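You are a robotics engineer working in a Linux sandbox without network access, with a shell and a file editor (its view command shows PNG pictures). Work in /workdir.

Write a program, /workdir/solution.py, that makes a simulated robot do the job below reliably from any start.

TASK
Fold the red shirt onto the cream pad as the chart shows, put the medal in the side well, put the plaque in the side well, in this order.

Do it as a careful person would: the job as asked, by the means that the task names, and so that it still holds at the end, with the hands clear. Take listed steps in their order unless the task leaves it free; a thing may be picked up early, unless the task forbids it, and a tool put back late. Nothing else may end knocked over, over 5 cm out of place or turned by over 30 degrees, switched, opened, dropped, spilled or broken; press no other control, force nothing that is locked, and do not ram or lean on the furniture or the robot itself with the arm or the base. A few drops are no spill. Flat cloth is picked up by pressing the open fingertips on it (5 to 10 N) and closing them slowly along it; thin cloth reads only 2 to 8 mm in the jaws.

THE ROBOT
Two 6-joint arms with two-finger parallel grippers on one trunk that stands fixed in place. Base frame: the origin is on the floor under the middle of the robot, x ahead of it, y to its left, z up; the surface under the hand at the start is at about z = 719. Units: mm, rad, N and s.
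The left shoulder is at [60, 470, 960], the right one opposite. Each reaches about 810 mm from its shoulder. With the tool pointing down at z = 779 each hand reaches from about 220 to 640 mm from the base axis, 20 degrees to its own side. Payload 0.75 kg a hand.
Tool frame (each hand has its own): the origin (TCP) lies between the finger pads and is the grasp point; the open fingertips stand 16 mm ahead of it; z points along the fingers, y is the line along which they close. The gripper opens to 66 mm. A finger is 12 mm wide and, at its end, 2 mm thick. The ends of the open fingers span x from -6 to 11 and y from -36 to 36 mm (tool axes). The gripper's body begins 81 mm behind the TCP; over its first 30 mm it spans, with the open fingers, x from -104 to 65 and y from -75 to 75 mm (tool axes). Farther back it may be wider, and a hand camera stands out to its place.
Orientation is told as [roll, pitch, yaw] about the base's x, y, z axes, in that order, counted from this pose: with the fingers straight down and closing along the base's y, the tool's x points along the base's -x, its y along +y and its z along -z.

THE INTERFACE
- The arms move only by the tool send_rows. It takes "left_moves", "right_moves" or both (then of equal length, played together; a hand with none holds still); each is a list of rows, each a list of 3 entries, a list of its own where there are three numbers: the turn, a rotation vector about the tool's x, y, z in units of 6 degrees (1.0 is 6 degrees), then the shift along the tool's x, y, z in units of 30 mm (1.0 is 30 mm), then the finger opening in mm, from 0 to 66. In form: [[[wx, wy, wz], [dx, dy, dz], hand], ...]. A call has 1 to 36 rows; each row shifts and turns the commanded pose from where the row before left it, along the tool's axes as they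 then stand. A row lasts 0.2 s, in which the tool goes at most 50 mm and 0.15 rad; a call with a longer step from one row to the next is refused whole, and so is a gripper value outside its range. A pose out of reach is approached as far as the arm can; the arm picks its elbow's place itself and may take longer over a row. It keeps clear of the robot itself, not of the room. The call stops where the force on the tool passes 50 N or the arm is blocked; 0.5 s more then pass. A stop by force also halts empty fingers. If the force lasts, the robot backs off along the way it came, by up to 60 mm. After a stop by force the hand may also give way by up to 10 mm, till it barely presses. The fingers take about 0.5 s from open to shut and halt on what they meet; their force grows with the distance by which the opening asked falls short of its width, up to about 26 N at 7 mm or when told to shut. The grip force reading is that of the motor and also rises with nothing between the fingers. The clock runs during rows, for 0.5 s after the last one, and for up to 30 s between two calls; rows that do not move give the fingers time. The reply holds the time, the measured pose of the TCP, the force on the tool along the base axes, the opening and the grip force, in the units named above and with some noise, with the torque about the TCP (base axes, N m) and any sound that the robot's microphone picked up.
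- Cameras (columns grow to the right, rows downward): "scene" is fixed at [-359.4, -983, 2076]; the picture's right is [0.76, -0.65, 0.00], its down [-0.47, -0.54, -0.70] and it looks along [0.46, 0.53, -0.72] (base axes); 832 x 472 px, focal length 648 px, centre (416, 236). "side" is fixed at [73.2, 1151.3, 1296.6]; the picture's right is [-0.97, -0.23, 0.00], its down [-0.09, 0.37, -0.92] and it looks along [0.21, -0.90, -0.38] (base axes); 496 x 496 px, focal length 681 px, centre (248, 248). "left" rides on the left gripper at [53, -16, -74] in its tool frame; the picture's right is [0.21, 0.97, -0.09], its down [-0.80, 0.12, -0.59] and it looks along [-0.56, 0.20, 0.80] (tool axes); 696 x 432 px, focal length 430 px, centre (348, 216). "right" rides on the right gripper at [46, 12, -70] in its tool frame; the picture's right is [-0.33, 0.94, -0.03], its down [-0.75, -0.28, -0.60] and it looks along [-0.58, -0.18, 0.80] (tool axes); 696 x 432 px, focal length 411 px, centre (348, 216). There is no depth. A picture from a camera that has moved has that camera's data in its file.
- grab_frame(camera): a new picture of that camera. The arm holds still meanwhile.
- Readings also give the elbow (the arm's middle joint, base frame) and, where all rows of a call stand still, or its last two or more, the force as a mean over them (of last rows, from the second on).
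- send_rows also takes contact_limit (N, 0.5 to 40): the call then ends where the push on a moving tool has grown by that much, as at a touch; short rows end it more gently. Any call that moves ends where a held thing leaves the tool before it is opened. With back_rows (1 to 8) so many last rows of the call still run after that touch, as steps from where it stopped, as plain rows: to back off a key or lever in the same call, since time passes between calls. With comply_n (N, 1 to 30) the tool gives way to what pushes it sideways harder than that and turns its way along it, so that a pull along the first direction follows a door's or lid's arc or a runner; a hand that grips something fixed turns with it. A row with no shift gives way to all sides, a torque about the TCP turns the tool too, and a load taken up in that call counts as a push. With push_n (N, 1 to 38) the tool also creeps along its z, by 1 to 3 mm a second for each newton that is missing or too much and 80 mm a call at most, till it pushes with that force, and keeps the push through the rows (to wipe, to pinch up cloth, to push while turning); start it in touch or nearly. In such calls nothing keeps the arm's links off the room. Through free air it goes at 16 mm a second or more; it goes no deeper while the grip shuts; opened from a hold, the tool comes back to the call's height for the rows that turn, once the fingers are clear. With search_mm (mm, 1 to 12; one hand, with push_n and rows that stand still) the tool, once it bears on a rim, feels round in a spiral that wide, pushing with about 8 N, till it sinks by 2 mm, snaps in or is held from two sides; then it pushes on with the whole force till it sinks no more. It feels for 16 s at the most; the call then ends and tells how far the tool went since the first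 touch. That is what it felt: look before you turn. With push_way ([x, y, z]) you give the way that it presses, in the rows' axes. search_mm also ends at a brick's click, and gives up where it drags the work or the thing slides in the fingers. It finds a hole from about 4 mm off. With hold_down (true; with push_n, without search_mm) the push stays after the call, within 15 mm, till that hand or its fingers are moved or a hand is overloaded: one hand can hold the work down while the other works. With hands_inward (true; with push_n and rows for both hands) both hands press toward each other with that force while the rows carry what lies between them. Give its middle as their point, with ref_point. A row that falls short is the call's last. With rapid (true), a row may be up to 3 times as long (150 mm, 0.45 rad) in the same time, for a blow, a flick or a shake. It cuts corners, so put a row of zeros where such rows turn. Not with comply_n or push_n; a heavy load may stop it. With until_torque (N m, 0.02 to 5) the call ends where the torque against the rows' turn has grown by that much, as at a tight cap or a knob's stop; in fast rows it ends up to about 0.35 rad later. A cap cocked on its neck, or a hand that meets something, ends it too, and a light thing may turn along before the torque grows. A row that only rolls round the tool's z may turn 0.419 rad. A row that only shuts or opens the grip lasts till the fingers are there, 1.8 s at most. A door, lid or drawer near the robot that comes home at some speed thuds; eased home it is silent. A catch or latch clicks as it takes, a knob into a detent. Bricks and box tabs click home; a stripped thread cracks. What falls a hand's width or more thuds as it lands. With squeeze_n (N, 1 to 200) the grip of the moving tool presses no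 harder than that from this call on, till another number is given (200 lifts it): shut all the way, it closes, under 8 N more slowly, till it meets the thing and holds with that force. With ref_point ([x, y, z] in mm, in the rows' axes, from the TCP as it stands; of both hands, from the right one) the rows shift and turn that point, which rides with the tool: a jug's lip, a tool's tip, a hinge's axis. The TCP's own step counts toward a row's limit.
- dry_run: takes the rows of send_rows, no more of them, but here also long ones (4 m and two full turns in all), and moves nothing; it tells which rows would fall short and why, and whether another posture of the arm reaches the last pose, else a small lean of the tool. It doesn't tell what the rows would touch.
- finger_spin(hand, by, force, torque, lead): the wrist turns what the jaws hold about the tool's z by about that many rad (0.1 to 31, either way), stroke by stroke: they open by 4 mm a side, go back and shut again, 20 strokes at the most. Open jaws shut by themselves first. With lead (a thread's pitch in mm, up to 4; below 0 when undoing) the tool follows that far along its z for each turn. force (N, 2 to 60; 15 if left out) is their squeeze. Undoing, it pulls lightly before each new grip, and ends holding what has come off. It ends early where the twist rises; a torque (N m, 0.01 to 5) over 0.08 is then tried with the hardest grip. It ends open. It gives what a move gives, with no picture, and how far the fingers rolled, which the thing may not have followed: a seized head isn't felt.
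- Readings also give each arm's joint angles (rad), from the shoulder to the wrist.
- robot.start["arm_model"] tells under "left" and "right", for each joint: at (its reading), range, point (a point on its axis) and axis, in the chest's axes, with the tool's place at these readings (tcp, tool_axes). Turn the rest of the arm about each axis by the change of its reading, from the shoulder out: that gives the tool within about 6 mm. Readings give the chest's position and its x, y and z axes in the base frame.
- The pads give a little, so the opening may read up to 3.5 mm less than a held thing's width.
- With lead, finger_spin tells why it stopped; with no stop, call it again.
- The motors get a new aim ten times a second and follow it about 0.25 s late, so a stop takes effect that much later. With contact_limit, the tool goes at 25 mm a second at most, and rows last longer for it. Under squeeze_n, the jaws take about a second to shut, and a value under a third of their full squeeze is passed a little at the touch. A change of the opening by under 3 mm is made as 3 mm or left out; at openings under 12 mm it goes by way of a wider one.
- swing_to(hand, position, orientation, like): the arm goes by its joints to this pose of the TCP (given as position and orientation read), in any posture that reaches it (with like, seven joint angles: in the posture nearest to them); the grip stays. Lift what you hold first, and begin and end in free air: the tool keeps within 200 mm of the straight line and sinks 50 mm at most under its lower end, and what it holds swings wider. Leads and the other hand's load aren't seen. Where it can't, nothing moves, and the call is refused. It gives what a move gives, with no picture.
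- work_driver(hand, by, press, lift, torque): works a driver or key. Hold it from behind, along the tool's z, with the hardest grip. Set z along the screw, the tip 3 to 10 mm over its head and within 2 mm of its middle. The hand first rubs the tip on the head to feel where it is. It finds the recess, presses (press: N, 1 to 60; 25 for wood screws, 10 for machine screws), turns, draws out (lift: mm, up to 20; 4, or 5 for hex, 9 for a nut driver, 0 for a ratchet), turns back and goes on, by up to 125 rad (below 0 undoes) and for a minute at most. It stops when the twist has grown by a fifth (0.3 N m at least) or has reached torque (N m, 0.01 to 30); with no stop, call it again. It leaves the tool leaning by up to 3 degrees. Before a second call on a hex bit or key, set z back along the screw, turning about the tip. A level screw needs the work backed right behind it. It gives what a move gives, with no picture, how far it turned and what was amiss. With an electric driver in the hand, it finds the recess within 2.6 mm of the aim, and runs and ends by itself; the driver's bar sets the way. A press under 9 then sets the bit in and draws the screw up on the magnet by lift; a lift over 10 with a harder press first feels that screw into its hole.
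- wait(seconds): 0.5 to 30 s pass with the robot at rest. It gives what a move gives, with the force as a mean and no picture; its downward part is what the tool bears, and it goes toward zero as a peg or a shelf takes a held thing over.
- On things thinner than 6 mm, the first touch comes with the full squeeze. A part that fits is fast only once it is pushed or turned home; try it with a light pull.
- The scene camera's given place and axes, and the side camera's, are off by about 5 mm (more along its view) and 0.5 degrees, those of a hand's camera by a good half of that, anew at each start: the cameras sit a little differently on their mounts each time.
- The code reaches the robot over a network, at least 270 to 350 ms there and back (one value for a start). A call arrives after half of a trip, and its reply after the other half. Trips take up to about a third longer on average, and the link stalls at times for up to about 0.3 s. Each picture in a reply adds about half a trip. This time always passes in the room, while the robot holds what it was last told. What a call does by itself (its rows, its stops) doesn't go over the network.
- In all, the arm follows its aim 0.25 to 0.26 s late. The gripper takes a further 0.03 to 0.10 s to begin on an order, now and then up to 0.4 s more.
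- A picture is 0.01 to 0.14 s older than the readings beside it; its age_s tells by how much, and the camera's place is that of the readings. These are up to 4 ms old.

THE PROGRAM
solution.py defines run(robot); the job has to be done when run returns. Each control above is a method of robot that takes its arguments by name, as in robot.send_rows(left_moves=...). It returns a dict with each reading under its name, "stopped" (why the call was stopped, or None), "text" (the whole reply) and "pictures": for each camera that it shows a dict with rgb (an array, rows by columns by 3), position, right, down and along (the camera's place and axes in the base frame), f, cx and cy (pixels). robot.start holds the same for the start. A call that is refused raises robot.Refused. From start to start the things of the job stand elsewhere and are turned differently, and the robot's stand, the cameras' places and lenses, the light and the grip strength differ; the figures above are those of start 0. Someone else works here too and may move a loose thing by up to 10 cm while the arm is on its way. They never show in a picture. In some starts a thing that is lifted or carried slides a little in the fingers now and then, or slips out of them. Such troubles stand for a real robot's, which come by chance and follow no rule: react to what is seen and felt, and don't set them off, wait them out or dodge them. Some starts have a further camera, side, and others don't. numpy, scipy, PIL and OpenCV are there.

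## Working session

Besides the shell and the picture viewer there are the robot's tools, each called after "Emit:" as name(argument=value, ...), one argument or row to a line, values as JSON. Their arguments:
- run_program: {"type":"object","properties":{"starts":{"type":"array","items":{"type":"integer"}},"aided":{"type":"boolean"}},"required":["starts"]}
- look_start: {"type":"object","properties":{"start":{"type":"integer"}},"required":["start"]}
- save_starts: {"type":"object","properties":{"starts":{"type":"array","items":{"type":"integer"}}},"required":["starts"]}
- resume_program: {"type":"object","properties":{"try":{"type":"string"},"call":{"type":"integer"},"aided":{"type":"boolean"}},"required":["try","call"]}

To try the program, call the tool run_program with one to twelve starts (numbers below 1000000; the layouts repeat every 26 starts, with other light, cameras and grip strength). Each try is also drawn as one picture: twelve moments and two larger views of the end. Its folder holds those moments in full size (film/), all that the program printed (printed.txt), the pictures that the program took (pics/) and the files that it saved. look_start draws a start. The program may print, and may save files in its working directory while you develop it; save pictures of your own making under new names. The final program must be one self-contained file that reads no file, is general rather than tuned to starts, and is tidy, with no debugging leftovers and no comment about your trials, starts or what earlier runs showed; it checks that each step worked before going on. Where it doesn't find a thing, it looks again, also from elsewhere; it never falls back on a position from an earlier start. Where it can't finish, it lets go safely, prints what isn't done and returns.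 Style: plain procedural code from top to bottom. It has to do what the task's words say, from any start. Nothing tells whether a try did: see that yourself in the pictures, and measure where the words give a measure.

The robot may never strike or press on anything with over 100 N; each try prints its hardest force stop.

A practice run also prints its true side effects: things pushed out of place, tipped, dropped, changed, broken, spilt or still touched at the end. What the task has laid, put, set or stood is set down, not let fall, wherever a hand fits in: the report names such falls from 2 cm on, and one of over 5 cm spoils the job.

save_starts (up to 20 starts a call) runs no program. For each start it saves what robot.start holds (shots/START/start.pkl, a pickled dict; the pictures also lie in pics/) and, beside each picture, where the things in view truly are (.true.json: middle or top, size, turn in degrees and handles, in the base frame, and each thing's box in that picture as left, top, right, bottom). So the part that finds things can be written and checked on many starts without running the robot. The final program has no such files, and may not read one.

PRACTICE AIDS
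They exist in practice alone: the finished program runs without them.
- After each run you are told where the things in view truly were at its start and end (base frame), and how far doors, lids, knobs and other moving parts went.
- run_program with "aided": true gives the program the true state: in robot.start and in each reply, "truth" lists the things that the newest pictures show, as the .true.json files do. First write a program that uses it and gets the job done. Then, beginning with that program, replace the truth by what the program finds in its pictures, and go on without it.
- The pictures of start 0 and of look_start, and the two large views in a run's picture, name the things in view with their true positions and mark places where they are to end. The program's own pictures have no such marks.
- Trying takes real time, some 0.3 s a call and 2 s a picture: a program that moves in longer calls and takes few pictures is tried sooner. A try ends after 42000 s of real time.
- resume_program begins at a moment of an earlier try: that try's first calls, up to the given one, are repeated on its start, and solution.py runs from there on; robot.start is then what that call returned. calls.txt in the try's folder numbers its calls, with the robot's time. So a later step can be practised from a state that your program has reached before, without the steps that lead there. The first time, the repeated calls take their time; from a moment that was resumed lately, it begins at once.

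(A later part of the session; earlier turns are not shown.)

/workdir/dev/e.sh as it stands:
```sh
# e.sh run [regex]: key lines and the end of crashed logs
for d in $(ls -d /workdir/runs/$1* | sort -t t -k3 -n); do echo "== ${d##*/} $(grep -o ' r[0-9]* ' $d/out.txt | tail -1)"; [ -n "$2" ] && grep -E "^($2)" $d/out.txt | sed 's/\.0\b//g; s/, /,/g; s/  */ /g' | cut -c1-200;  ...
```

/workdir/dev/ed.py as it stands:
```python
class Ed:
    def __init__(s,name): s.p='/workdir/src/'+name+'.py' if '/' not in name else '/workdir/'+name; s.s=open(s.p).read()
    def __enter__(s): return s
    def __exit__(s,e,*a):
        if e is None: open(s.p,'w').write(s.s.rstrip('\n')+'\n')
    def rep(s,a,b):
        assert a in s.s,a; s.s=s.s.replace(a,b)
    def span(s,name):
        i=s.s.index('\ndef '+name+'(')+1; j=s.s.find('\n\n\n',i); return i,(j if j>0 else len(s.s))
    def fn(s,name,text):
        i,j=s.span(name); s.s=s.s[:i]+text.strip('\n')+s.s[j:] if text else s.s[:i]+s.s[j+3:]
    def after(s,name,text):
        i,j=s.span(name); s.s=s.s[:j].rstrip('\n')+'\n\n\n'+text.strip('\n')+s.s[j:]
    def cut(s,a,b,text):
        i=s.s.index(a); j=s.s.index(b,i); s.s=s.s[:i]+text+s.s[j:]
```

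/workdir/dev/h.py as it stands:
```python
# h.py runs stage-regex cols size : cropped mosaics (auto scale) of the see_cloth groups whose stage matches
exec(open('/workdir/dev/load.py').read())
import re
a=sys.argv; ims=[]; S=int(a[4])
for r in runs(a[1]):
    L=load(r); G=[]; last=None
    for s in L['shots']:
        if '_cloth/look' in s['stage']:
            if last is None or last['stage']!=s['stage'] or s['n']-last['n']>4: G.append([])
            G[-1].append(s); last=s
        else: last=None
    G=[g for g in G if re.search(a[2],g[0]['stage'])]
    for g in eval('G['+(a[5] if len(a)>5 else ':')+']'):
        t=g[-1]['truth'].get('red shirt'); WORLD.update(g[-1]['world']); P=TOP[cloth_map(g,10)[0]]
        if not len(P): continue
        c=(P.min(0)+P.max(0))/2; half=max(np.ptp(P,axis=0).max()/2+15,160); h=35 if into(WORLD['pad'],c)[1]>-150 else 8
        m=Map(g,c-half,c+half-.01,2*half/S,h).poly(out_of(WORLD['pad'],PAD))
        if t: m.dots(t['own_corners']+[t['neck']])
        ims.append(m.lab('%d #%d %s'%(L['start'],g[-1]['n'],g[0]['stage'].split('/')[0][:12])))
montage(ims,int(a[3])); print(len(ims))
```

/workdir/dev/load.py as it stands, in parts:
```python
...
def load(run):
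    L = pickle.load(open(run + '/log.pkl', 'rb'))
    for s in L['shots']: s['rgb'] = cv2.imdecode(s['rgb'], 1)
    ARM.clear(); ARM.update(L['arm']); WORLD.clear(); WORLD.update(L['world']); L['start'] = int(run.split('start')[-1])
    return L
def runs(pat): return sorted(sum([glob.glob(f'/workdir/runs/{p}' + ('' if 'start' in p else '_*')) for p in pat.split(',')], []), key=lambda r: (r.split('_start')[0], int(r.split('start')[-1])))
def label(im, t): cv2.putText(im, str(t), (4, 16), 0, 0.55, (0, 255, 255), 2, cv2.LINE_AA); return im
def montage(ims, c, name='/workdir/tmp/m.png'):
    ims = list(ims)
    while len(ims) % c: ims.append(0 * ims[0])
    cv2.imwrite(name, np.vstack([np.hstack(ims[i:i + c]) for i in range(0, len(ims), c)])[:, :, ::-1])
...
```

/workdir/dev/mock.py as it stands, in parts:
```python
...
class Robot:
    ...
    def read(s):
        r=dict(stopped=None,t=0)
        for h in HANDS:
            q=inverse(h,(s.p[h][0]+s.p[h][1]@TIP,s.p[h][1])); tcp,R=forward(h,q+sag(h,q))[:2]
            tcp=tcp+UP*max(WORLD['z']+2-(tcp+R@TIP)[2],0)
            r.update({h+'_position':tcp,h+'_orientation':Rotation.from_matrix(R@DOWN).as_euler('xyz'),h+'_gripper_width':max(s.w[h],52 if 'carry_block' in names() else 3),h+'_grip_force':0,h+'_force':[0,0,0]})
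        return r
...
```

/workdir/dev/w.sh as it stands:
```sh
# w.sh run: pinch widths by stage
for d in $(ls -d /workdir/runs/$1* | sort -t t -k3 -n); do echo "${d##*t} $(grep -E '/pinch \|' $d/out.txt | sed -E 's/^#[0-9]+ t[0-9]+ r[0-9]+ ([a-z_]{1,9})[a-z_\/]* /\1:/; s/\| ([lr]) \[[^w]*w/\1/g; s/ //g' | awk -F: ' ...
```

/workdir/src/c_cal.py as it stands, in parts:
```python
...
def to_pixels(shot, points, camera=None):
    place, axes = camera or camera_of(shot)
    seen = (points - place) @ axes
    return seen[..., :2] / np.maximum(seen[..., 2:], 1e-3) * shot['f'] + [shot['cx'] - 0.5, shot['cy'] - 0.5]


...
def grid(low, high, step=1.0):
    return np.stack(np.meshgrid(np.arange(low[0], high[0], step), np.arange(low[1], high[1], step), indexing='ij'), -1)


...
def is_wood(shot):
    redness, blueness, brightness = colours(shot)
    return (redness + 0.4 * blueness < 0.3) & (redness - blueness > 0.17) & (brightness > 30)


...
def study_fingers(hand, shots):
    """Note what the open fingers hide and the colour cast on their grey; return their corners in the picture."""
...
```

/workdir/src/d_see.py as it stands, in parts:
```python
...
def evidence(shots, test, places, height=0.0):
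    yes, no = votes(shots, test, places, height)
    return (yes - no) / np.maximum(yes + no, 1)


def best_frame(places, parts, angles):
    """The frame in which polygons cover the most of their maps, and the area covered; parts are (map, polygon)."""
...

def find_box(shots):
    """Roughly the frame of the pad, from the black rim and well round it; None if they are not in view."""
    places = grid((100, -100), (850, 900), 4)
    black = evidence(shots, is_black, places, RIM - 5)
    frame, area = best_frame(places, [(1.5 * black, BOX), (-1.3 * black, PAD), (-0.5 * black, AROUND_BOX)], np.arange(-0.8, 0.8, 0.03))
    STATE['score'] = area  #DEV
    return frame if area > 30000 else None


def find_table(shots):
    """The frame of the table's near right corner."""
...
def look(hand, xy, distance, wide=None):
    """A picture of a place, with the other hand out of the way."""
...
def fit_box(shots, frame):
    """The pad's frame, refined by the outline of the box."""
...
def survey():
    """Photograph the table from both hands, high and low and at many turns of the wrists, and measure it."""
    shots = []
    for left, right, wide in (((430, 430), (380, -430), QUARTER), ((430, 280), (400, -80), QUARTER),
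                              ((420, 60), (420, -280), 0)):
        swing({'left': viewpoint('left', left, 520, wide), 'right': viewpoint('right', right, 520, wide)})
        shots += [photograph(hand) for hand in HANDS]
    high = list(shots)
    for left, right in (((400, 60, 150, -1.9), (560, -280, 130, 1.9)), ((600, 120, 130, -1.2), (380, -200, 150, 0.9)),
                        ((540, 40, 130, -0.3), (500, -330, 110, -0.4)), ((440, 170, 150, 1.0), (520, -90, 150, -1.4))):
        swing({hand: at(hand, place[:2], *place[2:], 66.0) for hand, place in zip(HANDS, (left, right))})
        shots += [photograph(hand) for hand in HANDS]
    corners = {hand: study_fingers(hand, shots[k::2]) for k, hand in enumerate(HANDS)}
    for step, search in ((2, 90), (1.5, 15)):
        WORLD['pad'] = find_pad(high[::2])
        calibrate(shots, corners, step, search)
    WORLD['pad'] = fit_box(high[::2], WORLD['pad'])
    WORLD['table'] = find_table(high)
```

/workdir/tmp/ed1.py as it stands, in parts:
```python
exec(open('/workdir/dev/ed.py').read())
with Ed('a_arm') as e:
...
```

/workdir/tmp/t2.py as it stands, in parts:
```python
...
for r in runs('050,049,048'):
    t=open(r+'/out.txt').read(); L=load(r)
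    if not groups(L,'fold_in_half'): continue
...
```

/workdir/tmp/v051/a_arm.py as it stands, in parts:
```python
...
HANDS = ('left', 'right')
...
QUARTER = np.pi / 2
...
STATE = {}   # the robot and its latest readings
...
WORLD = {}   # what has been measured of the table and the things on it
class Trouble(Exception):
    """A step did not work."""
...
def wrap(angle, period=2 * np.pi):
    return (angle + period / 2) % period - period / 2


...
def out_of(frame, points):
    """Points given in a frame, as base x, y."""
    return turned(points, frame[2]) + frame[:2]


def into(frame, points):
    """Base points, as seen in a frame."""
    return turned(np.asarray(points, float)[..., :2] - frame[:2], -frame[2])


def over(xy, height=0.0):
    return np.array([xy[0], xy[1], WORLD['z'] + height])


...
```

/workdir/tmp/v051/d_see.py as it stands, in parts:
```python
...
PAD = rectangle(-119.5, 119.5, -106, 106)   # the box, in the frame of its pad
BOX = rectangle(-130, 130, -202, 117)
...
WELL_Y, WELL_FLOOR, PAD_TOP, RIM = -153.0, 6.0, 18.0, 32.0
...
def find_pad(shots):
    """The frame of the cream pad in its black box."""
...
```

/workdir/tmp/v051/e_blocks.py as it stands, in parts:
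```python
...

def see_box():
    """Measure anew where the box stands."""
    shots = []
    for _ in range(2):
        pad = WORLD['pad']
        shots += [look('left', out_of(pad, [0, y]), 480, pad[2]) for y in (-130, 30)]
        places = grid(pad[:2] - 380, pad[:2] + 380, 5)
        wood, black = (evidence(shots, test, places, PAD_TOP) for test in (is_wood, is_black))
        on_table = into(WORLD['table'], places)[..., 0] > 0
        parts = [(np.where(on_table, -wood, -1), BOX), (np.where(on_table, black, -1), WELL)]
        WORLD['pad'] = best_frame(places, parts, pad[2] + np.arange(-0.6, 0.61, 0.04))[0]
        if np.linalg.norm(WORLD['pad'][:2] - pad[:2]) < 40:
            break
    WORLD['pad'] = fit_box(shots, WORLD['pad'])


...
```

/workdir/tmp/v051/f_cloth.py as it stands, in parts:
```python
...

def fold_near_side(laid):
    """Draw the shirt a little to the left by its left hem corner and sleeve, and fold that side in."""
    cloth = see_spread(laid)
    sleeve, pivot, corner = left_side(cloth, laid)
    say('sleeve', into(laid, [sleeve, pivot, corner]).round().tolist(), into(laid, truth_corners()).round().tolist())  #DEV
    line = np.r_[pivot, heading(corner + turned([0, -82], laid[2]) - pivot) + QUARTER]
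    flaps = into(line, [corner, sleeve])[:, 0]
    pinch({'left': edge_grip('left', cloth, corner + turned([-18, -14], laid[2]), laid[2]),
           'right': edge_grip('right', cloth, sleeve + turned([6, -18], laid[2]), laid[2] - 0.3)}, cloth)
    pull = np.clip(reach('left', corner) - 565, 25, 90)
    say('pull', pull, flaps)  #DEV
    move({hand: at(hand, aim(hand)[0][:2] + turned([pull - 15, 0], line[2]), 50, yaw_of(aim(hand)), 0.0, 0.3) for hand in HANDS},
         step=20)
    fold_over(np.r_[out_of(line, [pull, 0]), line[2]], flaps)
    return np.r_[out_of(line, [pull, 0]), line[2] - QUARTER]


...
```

View /workdir/tmp/m.png

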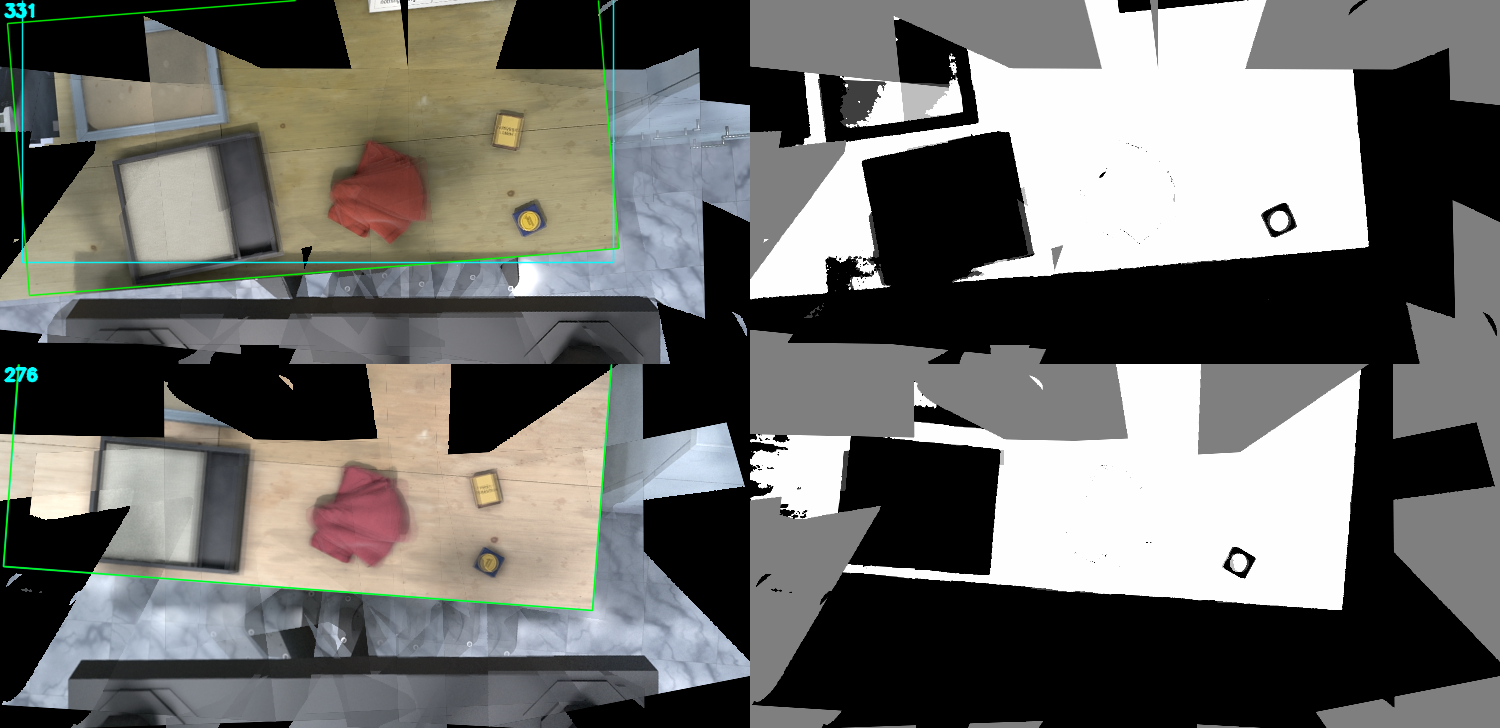

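```bash
cd /workdir && cat > tmp/e.py <<'EOF'
exec(open('/workdir/dev/ed.py').read())
with Ed('c_cal') as e:
    e.rep("(redness - blueness > 0.17) & (brightness > 30)","(redness - blueness > 0.11) & (brightness > 30)")
with Ed('d_see') as e:
    e.fn('find_box','''
def find_box(shots):
    """Roughly the frame of the pad, from the black rim and well round it, and whether they are clearly seen."""
    places = grid((100, -100), (850, 900), 4)
    black = evidence(shots, is_black, places, RIM - 5)
    parts = [(1.5 * black, BOX), (-1.3 * black, PAD), (-0.5 * black, AROUND_BOX)]
    frame, area = best_frame(places, parts, np.arange(-0.8, 0.8, 0.03))
    STATE['score'] = area  #DEV
    return frame, area > 30000
''')
    e.after('fit_box','''
def see_box():
    """Measure anew where the box stands."""
    for aside in (0, 0, 130, -130, 0):
        pad = WORLD['pad']
        shots = [look('left', out_of(pad, [0, y + aside]), 480, pad[2]) for y in (-130, 30)]
        frame, clear = find_box(shots)
        if clear:
            WORLD['pad'] = fit_box(shots, frame)
            if np.linalg.norm(frame[:2] - pad[:2]) < 40:
                return
    raise Trouble('the box is not seen')
''')
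    e.rep("WORLD['pad'] = find_pad(high[::2])","WORLD['pad'], clear = find_box(high[::2])")
    e.rep("    WORLD['pad'] = fit_box(high[::2], WORLD['pad'])\n","    if clear:\n        WORLD['pad'] = fit_box(high[::2], WORLD['pad'])\n    else:\n        see_box()\n")
with Ed('e_blocks') as e:
    e.fn('see_box','')
EOF
python3 tmp/e.py; cat > tmp/t.py <<'EOF'
exec(open('/workdir/dev/load.py').read())
for r in runs('049,050,051'):
    L=load(r); S=L['shots'][:14]
    for k,h in enumerate(HANDS): study_fingers(h,S[k::2])
    B=[s for s in L['shots'] if 'see_box' in s['stage']]
    out=[]
    for a,b in zip(B[::2],B[1::2]):
        WORLD.update(b['world']); fr,ok=find_box([a,b]); ff=fit_box([a,b],fr)
        t=[v for k,v in b['truth'].items() if 'pad' in k or 'box' in k][0]
        out.append('%d (%d,%d,%d)'%(STATE['score']/1000,*into(ff,t['centre']).round(),np.degrees(wrap(np.radians(t['turn'] if 'turn' in t else t.get('turn_deg',t.get('yaw',0)))-ff[2],QUARTER)).round()))
    print(L['start'],*out)
print(t)
EOF
python3 tmp/t.py
```

```text
10 57 (-2,-43,0) 54 (-2,-43,0) 51 (-2,-43,-1)
17 55 (1,-40,0) 53 (1,-40,0) 49 (1,-40,0)
262 56 (3,-5,10) 54 (3,-5,10) 52 (3,-5,10)
264 56 (-6,1,-4) 53 (-6,1,-4) 50 (-6,1,-4)
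266 57 (-5,-39,1) 56 (-5,-39,1) 53 (-5,-40,1)
269 58 (-6,6,-4) 56 (-8,7,-4) 51 (-8,6,-4)
271 57 (3,-44,0) 54 (3,-44,0) 51 (3,-44,0)
273 57 (-1,-43,0) 55 (-1,-43,0) 50 (-1,-43,0)
274 57 (8,-1,-3) 55 (8,-2,-3) 52 (8,-1,-3)
275 55 (-1,-1,9) 52 (-1,-2,9) 50 (-1,-1,9)
276 54 (-1,-1,5) 53 (-1,-1,5) 50 (-1,-1,5)
278 56 (-5,-38,1) 54 (-5,-38,1) 51 (-5,-38,1)
289 56 (5,-38,0)
296 56 (-2,-44,-1)
303 55 (0,-42,0)
305 56 (4,0,-11)
306 57 (0,-6,10)
307 57 (-6,3,10)
308 56 (-1,-40,0)
309 57 (5,-43,1)
310 55 (-1,-42,0)
311 56 (-3,-43,0)
289 56 (5,-37,0) 54 (5,-38,0)
312
315 57 (5,-40,0) 56 (5,-40,0) 56 (4,-40,0) 56 (5,-40,0)
317 58 (1,-43,0) 56 (1,-43,0) 56 (1,-45,0) 56 (1,-45,0)
319 58 (-7,-42,1) 56 (-7,-43,1) 56 (-6,-43,1) 56 (-6,-43,1)
321 58 (-6,5,-4) 56 (-6,5,-4) 57 (-5,5,-4) 57 (-5,5,-4)
331 56 (3,-1,-11) 54 (2,-1,-11) 54 (5,-2,-11) 53 (5,-2,-11)
332 57 (0,-7,10) 46 (1,-7,11) 47 (-1,-6,11) 47 (-1,-6,11)
334
336 56 (-2,4,3) 53 (-3,3,3) 52 (-1,4,3)
{'name': 'pad', 'centre': [578.0, 462.0, 727.0], 'corners': [[692.0, 350.0, 731.0], [702.0, 562.0, 731.0], [463.0, 573.0, 724.0], [454.0, 361.0, 731.0]], 'top_z': 731.0}
```

```bash
cd /workdir && python3 dev/h.py 051_start315,051_start332,050_start289,048_start3,051_start317 'fold_near|lay_across|fold_far|turn_strip' 4 330; sh dev/w.sh 051; sh dev/e.sh 051 'P,C|span|strip |far |pull'
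```

```text
20
289  take_slee:l2.8>r2.8 fold_near:l1.6r2.5 lay_acros:l2.5r4.1>l4.1 fold_far_:l2.3r2.1 fold_in_h:l3.0r3.5 tow_onto_:l8.1
312 
315  take_slee:l1.9>r2.2 fold_near:l1.6r2.6 lay_acros:l2.6r4.2>l3.2 fold_far_:l0.0r2.2>l3.8 fold_in_h:l1.9r3.8 tow_onto_:l4.2>l8.0
317  take_slee:l2.6>r2.4 fold_near:l2.0r2.4 lay_acros:l3.5r3.5 fold_far_:l2.4r2.4 fold_in_h:l3.5r3.3 tow_onto_:l5.9
319  take_slee:l2.3>r2.7 fold_near:l2.1r2.0 lay_acros:l3.2r3.4 fold_far_:l2.5r2.0 fold_in_h:l2.9r4.5 tow_onto_:l6.6
321  take_slee:l2.7>r2.4 fold_near:l1.8r2.4 lay_acros:l3.3r3.3 fold_far_:l2.7r2.1 fold_in_h:l2.7r3.3 tow_onto_:l4.2>l8.1
331  take_slee:l2.6>r2.3 fold_near:l3.2r2.6 lay_acros:l5.5r3.5 fold_far_:l2.3r2.6 fold_in_h:l2.9r2.3 tow_onto_:l7.0
332  take_slee:l2.7>r2.3 fold_near:l2.0r2.0 lay_acros:l3.1r2.7>r3.5 fold_far_:l1.6r2.3 fold_in_h:l2.7r4.3 tow_onto_:l4.3>l4.3>l7.4
334 
336  take_slee:l2.3>r2.1 fold_near:l1.9r2.7 lay_acros:l4.2r3.8 fold_far_:l2.1r2.3 fold_in_h:l3.8r3.1 tow_onto_:l6.5
== 051_start289  r 
pull 85.97969438378027 [ 82. 165.9]
P,C [[15,-7],[419,6]] [[416,-50],[415,-234],[92,-326],[104,-158],[10,-81]]
strip [282.29 47.87 0.02] [ 64. 666.]
span 359.1687056897287
far [265.13 46.05 0.06] D,B [[250,0],[334,-327]] [[68,8],[259,1],[333,-332],[157,-311],[83,-404]]
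#200 t383 r1948 centre_on_pad/see_box/look/swing | l [387 341 376] e[ 0 -1  0] F[3 0 2] w65.8 
#201 shot 62 left centre_on_pad/see_box/look S [[481,338,756],[472,307,757],[369,331,752],[389,244,761],[477,299,757]] top 785
#203 t386 r1951 withdraw/swing | l [330 420 274] e[0 0 1] F[2 0 1] w65.8 | r [ 331 -420  272] e[ 1  0 -1] F[2 1 1] w66.0 
== 051_start312  r 
#20 shot 12 left survey 
#21 shot 13 right survey 
#23 t34 r31 withdraw/swing | l [330 420 281] e[0 0 0] F[ 2 -2  1] w66.0 | r [ 331 -420  282] e[1 0 1] F[1 2 0] w66.0 
== 051_start315  r 
pull 88.74410980987898 [ 81.94 165.25]
P,C [[16,-2],[429,7]] [[421,-49],[416,-230],[207,-239],[109,-151],[15,-83]]
strip [290.59 52.49 0.01] [ 72. 666.]
span 368.9813764997556
far [286.15 -1.41 0.02] D,B [[299,-0],[319,-274]] [[57,56],[270,1],[324,-279],[157,-270],[88,-379]]
== 051_start317  r 
pull 57.411891354912996 [ 81.71 158.7 ]
P,C [[18,11],[424,6]] [[418,-56],[399,-215],[87,-314],[91,-137],[-1,-73]]
strip [305.5 114.08 -0.02] [ 40. 570.]
span 362.2656302960751
far [299.97 109.1 0.01] D,B [[220,-0],[338,-315]] [[54,1],[223,-4],[329,-326],[134,-332],[86,-418]]
== 051_start319  r 
pull 45.14748267716709 [ 81.92 161.13]
P,C [[13,6],[420,3]] [[412,-57],[411,-208],[95,-318],[88,-137],[-1,-77]]
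strip [347.15 186. -0.15] [136. 558.]
span 372.5754534966132
far [350.34 180.18 -0.13] D,B [[217,0],[336,-315]] [[59,4],[212,5],[330,-322],[140,-342],[85,-415]]
== 051_start321  r 
pull 85.23983016629631 [ 81.79 160.87]
P,C [[24,6],[422,16]] [[413,-37],[409,-194],[98,-312],[91,-128],[3,-79]]
strip [315.83 79.81 -0. ] [ 32. 594.]
span 341.2383250861868
far [316.09 77.6 0.02] D,B [[221,-0],[344,-318]] [[39,2],[218,2],[337,-318],[134,-333],[100,-416]]
== 051_start331  r 
pull 43.85322533431656 [ 81.95 162.85]
P,C [[15,3],[414,-12]] [[423,-60],[415,-204],[110,-316],[96,-146],[8,-77]]
strip [294. 104. 0.] [ 72. 654.]
span 362.4688803595342
far [287.83 112.36 0.02] D,B [[209,0],[337,-323]] [[65,2],[214,0],[336,-329],[153,-339],[88,-422]]
== 051_start332  r 
pull 88.88687094940201 [ 81.8 163.58]
P,C [[4,-14],[436,8]] [[413,-55],[396,-216],[97,-314],[94,-158],[0,-75]]
strip [334.86 123.94 -0.08] [ 24. 690.]
span 389.9048727555872
far [403.35 92.97 -0.28] D,B [[236,0],[306,-313]] [[-26,11],[189,-6],[296,-328],[152,-292],[48,-399]]
== 051_start334  r 
#43 t82 r112 park_blocks/carry_block/draw_near/shove/swing | r [ 179 -378  129] e[ 0 -2  3] F[2 2 0] w24.5 | l [330 419 276] e[ 0 -1  2] F[ 3 -1  1] w66.0 
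#46 t85 r115 park_blocks/carry_block/draw_near/shove/touch_down/move | r [ 178 -380  111] e[0 0 0] F[0 0 1] w24.5 {'right hand out of reach, approached as far as the arm can': "row 1 (row 1: the arm would meet the robot's body; short by 63.0 mm and 0.087 rad)"
#48 t88 r118 withdraw/swing | l [330 419 276] e[ 0 -1  2] F[3 0 0] w66.0 | r [ 328 -421  268] e[-2 -1 -7] F[-2  0 -1] w66.0 
== 051_start336  r 
pull 90 [ 81.85 163.36]
P,C [[20,1],[427,2]] [[421,-53],[381,-224],[91,-321],[103,-148],[4,-78]]
strip [353.89 132.73 -0.11] [ 16. 618.]
span 369.6921042892077
far [346.74 118.14 -0.1 ] D,B [[222,0],[332,-317]] [[52,15],[229,-21],[325,-325],[148,-310],[80,-411]]
#213 t428 r2165 centre_on_pad/see_box/look/swing | l [552 497 374] e[-1  3 -1] F[-4 -1 -2] w65.9 
#214 shot 63 left centre_on_pad/see_box/look S [[672,491,741],[654,395,746],[544,435,736],[565,414,746],[661,430,742]] top 767
#216 t433 r2169 withdraw/swing | l [330 419 287] e[ 0 -1  1] F[2 0 1] w65.9 | r [ 333 -419  284] e[ 3  1 -3] F[2 0 0] w65.9 
```

View /workdir/tmp/m.png

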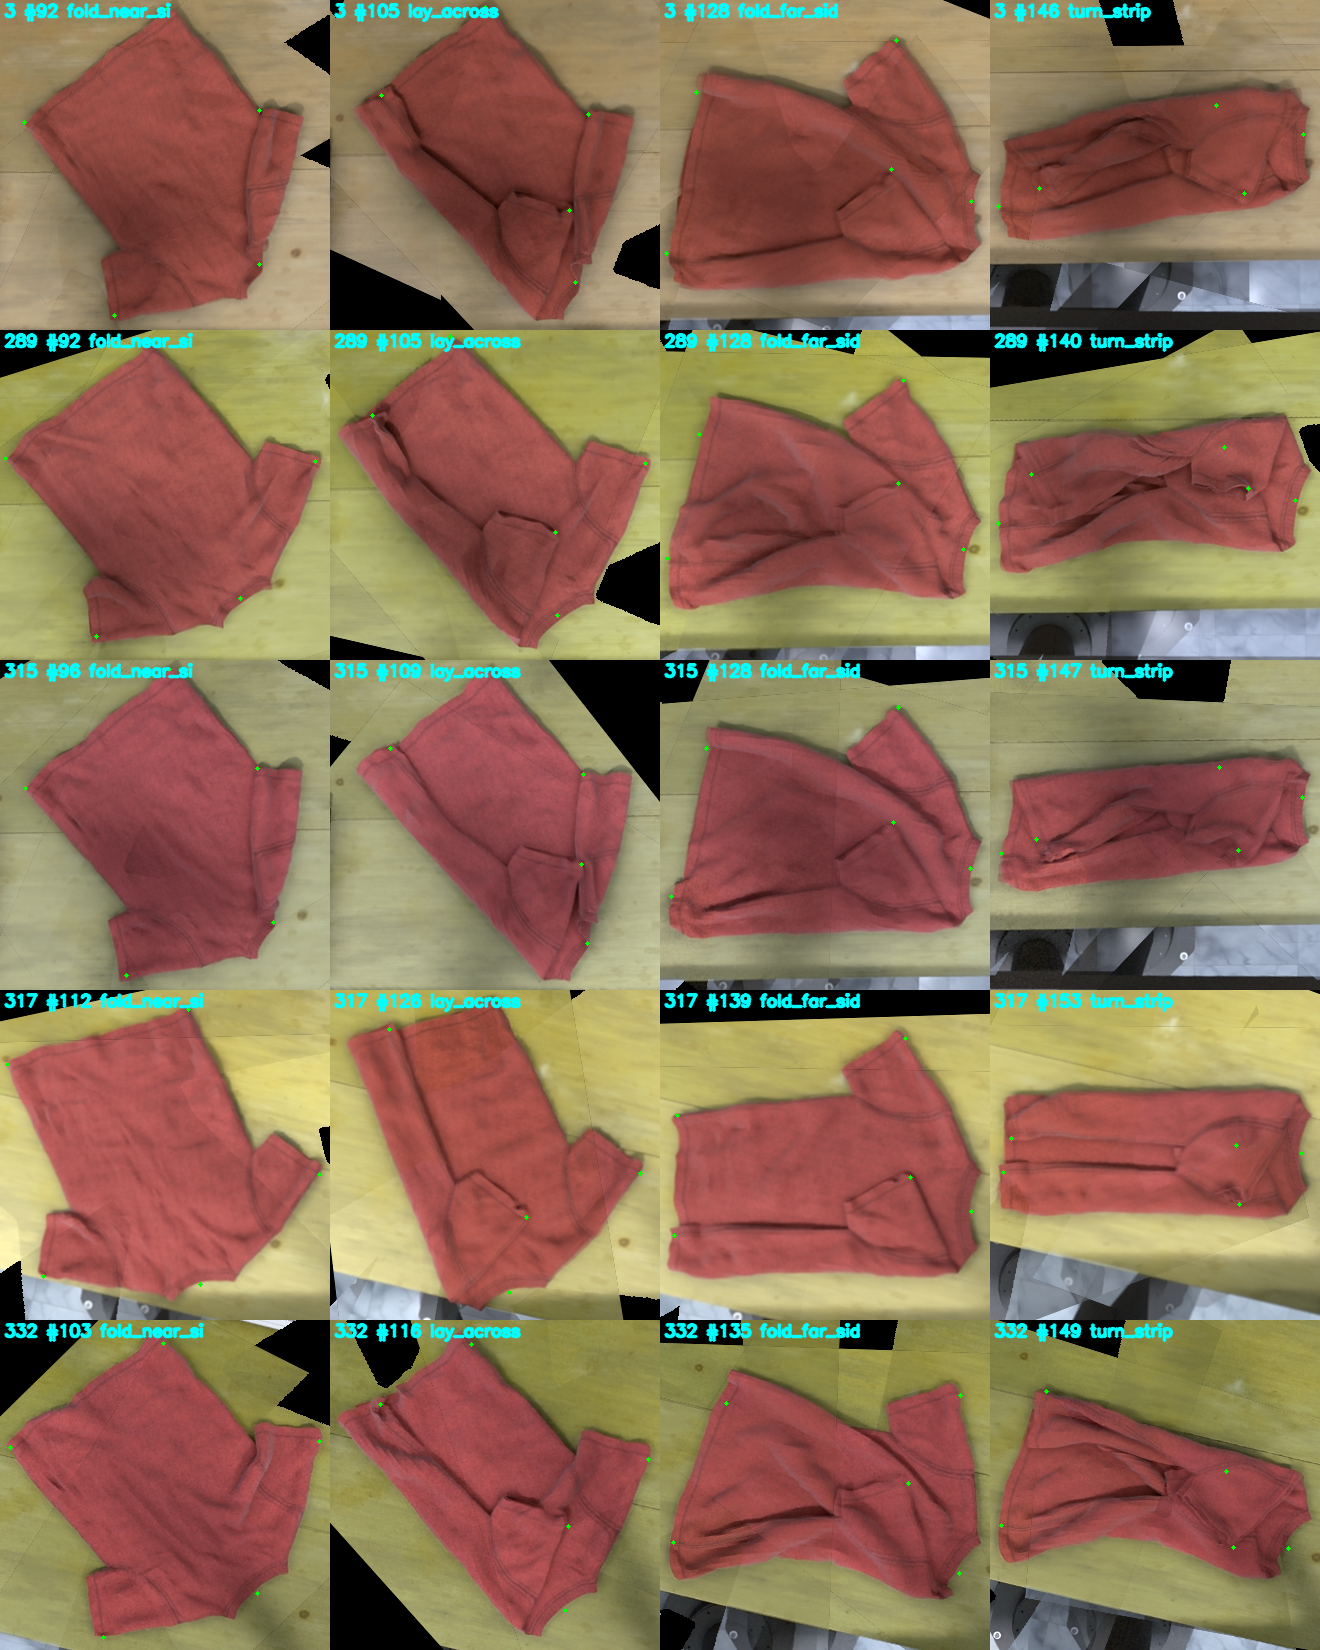

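```bash
cd /workdir && cat > tmp/t.py <<'EOF'
exec(open('/workdir/dev/load.py').read())
import re
ims=[]
for r in runs('048,049,050,051'):
    T=open(r+'/out.txt').read()
    m=re.search(r'D,B \[\[([\d.]+)',T)
    if not m: continue
    D=float(m.group(1))
    w=lambda st:[re.findall(r'\| (l) \[[^w]*w([\d.]+)',l) for l in T.split('\n') if st+'/pinch |' in l]
    f=lambda st:'>'.join(x[0][1] for x in w(st) if x)
    F=re.findall(r'lay_across/pinch \| l (\[[^\]]*\]) e(\[[^\]]*\]) F(\[[^\]]*\])',T)
    later=re.findall(r'lay_across/move \| l \[[^w]*w([\d.]+)',T)
    pc=eval(re.search(r'P,C (.*)',T).group(1).replace(']] [[',']],[['))
    print(r[5:8],r.split('start')[-1].rjust(3),'D %d'%D,'pull %d'%float(re.search(r'pull ([\d.]+)',T).group(1)),'near',f('fold_near_side'),'lay',f('lay_across'),later,'flap %d'%(pc[0][1][1]-pc[1][0][1]),'dx %d'%(pc[0][1][0]-pc[1][0][0]),'hem %d'%np.linalg.norm(np.subtract(pc[1][0],pc[1][1])),*[re.sub(' +',' ',x) for x in F[-1]])
EOF
python3 tmp/t.py | sort -k4 -n
```

```text
dir 331 D 209 pull 43 near 3.2 lay 5.5 ['5.5', '5.2'] flap 48 dx -9 hem 144 [601 116 8] [ 6 -3 8] [-3 1 1]
dir 303 D 213 pull 87 near 2.2 lay 3.3 ['3.1', '2.9'] flap 44 dx 7 hem 156 [646 159 8] [ 5 -3 6] [-1 0 0]
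dir 319 D 217 pull 45 near 2.1 lay 3.2 ['3.2', '3.2'] flap 60 dx 8 hem 151 [608 129 8] [ 6 -2 6] [ 2 -2 6]
dir   5 D 220 pull 56 near 2.1 lay 3.6 ['3.5', '3.5'] flap 56 dx 10 hem 166 [612 153 5] [ 4 -3 7] [-5 3 3]
dir 310 D 220 pull 90 near 1.6 lay 3.6 ['3.4', '3.4'] flap 58 dx 9 hem 170 [652 175 8] [ 7 -3 7] [0 0 3]
dir 317 D 220 pull 57 near 2.0 lay 3.5 ['3.3', '3.3'] flap 62 dx 6 hem 160 [603 133 5] [ 5 -4 7] [-6 4 5]
dir 321 D 221 pull 85 near 1.8 lay 3.3 ['3.3', '3.3'] flap 53 dx 9 hem 157 [616 152 9] [ 5 -2 8] [-4 2 2]
dir 274 D 222 pull 56 near 2.1 lay 4.9 ['4.6', '4.6'] flap 52 dx -1 hem 177 [611 143 7] [ 8 -3 8] [-2 1 1]
dir 336 D 222 pull 90 near 1.9 lay 4.2 ['4.2', '4.2'] flap 55 dx 6 hem 175 [646 166 7] [ 6 -2 7] [-3 2 2]
dir 278 D 223 pull 82 near 0.0>2.9 lay 3.5 ['3.4', '3.4'] flap 39 dx 16 hem 161 [642 177 7] [ 6 -1 7] [-4 2 1]
dir 307 D 224 pull 73 near 0.0>2.5 lay 4.4 ['4.3', '4.3'] flap 40 dx 12 hem 163 [615 92 7] [ 5 -3 6] [-2 1 1]
dir 308 D 224 pull 90 near 1.5 lay 2.5>4.0 ['4.0', '4.0'] flap 52 dx 20 hem 170 [591 51 7] [ 3 -9 8] [ 0 -2 5]
dir  10 D 225 pull 55 near 2.7 lay 2.7>3.3 ['3.3', '3.3'] flap 40 dx 15 hem 179 [611 139 6] [ 2 -3 6] [-2 1 2]
dir 296 D 225 pull 69 near 1.8 lay 4.2 ['3.9', '3.9'] flap 64 dx 5 hem 153 [617 157 6] [7 0 7] [-6 4 2]
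dir 262 D 226 pull 66 near 2.2 lay 3.7 ['3.5', '3.5'] flap 59 dx 4 hem 167 [605 143 5] [6 0 6] [0 1 1]
dir 271 D 226 pull 50 near 2.2 lay 3.7 ['3.5', '3.5'] flap 47 dx 5 hem 189 [615 139 7] [ 6 -5 7] [ 4 -4 4]
dir 273 D 226 pull 56 near 2.1 lay 3.9 ['3.6', '3.6'] flap 50 dx 2 hem 186 [600 142 5] [ 6 -2 7] [-2 1 5]
dir   1 D 228 pull 47 near 2.9 lay 4.0 ['3.8', '3.8'] flap 50 dx 5 hem 183 [610 140 8] [ 6 -2 7] [-4 3 1]
dir 305 D 228 pull 48 near 2.3 lay 3.2 ['3.2', '3.0'] flap 63 dx 5 hem 158 [614 131 7] [ 6 -3 7] [-5 4 2]
dir 306 D 229 pull 86 near 1.9 lay 1.9>1.6>3.4 ['3.1', '3.1'] flap 66 dx 28 hem 162 [626 104 6] [ 1 -13 9] [ 2 -4 6]
dir 309 D 230 pull 44 near 2.3 lay 3.2 ['3.2', '3.0'] flap 64 dx -5 hem 140 [606 126 6] [ 5 -1 4] [-2 0 2]
dir  22 D 231 pull 87 near 1.4 lay 3.2 ['3.1', '3.1'] flap 42 dx 16 hem 192 [566 56 6] [ 5 -4 7] [ 0 -1 4]
dir 311 D 232 pull 76 near 2.0 lay 4.3 ['4.3', '4.0'] flap 51 dx 11 hem 143 [606 97 9] [ 5 -3 6] [ 2 -2 1]
dir  12 D 234 pull 62 near 2.3 lay 4.3 ['4.0', '4.0'] flap 33 dx 0 hem 181 [606 142 5] [ 7 -4 6] [-2 1 7]
dir 275 D 235 pull 59 near 2.0 lay 4.1 ['4.1', '4.0'] flap 41 dx 4 hem 161 [604 116 8] [ 7 -2 7] [-6 4 2]
dir   7 D 236 pull 52 near 2.2 lay 4.5 ['4.5', '4.5'] flap 45 dx 5 hem 177 [609 144 8] [ 7 -3 7] [-2 1 1]
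dir 266 D 236 pull 54 near 2.0 lay 4.0 ['3.6', '3.6'] flap 39 dx 10 hem 181 [620 144 7] [ 4 -4 7] [0 1 3]
dir 332 D 236 pull 88 near 2.0 lay 3.1 ['3.1', '3.1'] flap 63 dx 23 hem 161 [614 115 6] [ 6 -3 6] [-1 -1 2]
dir 264 D 237 pull 49 near 2.0 lay 3.4 ['3.1', '3.1'] flap 42 dx 4 hem 181 [615 148 7] [ 7 -1 7] [-1 1 8]
dir   8 D 239 pull 51 near 2.3 lay 3.6 ['3.6', '3.6'] flap 43 dx 2 hem 186 [603 136 7] [ 5 -3 6] [ 1 -1 4]
dir  24 D 239 pull 78 near 2.0 lay 2.7>3.5 ['3.1', '3.1'] flap 42 dx 1 hem 183 [650 185 9] [ 5 -3 6] [1 0 1]
dir  17 D 241 pull 81 near 2.0 lay 4.0 ['4.0', '3.8'] flap 52 dx 6 hem 184 [634 180 6] [ 5 -2 7] [-1 0 3]
dir 269 D 242 pull 90 near 1.2 lay 2.1>2.7>4.5 ['3.9', '3.6'] flap 33 dx 10 hem 170 [639 149 8] [ 4 -6 10] [-4 2 4]
dir   0 D 243 pull 53 near 2.1 lay 3.5 ['3.5', '3.5'] flap 51 dx 6 hem 167 [611 152 6] [ 6 -2 7] [-1 1 1]
dir  17 D 243 pull 82 near 2.2 lay 4.7 ['4.1', '4.0'] flap 53 dx 3 hem 160 [635 179 7] [ 7 -2 7] [-2 0 3]
dir 276 D 245 pull 90 near 1.7 lay 3.9 ['3.9', '3.9'] flap 50 dx 6 hem 181 [636 173 6] [ 4 -3 6] [-3 1 4]
dir  20 D 246 pull 90 near 2.3 lay 3.2 ['2.9', '2.9'] flap 55 dx 18 hem 198 [600 129 7] [ 5 -3 7] [1 0 0]
dir 289 D 250 pull 85 near 1.6 lay 2.5>4.1 ['3.9', '3.7'] flap 56 dx 3 hem 184 [548 27 6] [ 1 -8 9] [-3 2 6]
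dir 289 D 289 pull 90 near 2.5 lay 2.3>2.3>2.3 ['2.1', '2.1'] flap 55 dx 12 hem 162 [575 44 6] [ 5 -7 7] [-2 2 4]
dir 315 D 299 pull 88 near 1.6 lay 2.6>3.2 ['2.9', '2.9'] flap 56 dx 8 hem 181 [552 35 5] [ 3 -8 7] [ 2 -4 6]
dir   3 D 305 pull 90 near 1.8 lay 2.4>2.4>2.9 ['2.9', '2.6'] flap 44 dx 5 hem 201 [556 48 5] [ 1 -8 9] [-5 5 4]
```

```bash
cd /workdir && cat > tmp/t.py <<'EOF'
exec(open('/workdir/dev/load.py').read())
ims=[]
for r in 'runs/048_start3 runs/050_start289 runs/051_start289 runs/051_start315 runs/050_start308 runs/050_start306 runs/049_start269 runs/051_start332 runs/048_start22 runs/051_start336 runs/051_start317 runs/049_start274'.split():
    L=load(r); s=[s for s in L['shots'] if s['stage'].startswith('lay_across/pinch') and s['hand']=='left'][-1]; WORLD.update(s['world'])
    c=np.array(s['truth']['red shirt']['own_corners'][0]); p=to_pixels(s,over(c[:2]+[-20,20],8)).astype(int)
    im=np.pad(s['rgb'],((300,300),(300,300),(0,0)))[p[1]+300-130:p[1]+300+150,p[0]+300-170:p[0]+300+170]
    g=im[...,0].astype(float); im=np.clip(im*230/np.percentile(g,97),0,255).astype(np.uint8)
    ims.append(label(im.copy(),r[5:]))
montage(ims,4)
EOF
python3 tmp/t.py
```

```text
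(no output)
```

View /workdir/tmp/m.png

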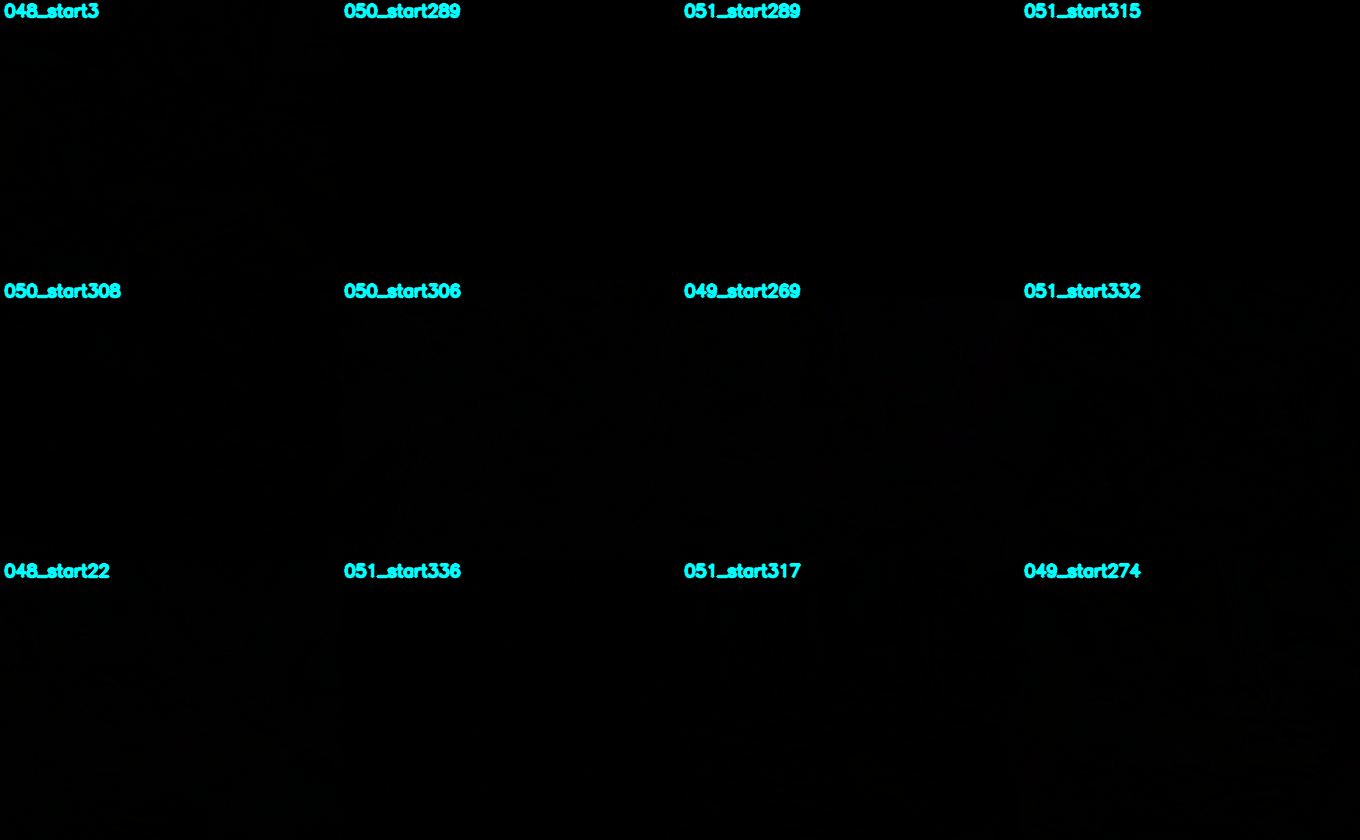

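```bash
cd /workdir && sed -i 's/im\*230\//im*230.\//' tmp/t.py && python3 tmp/t.py
```

```text
(no output)
```

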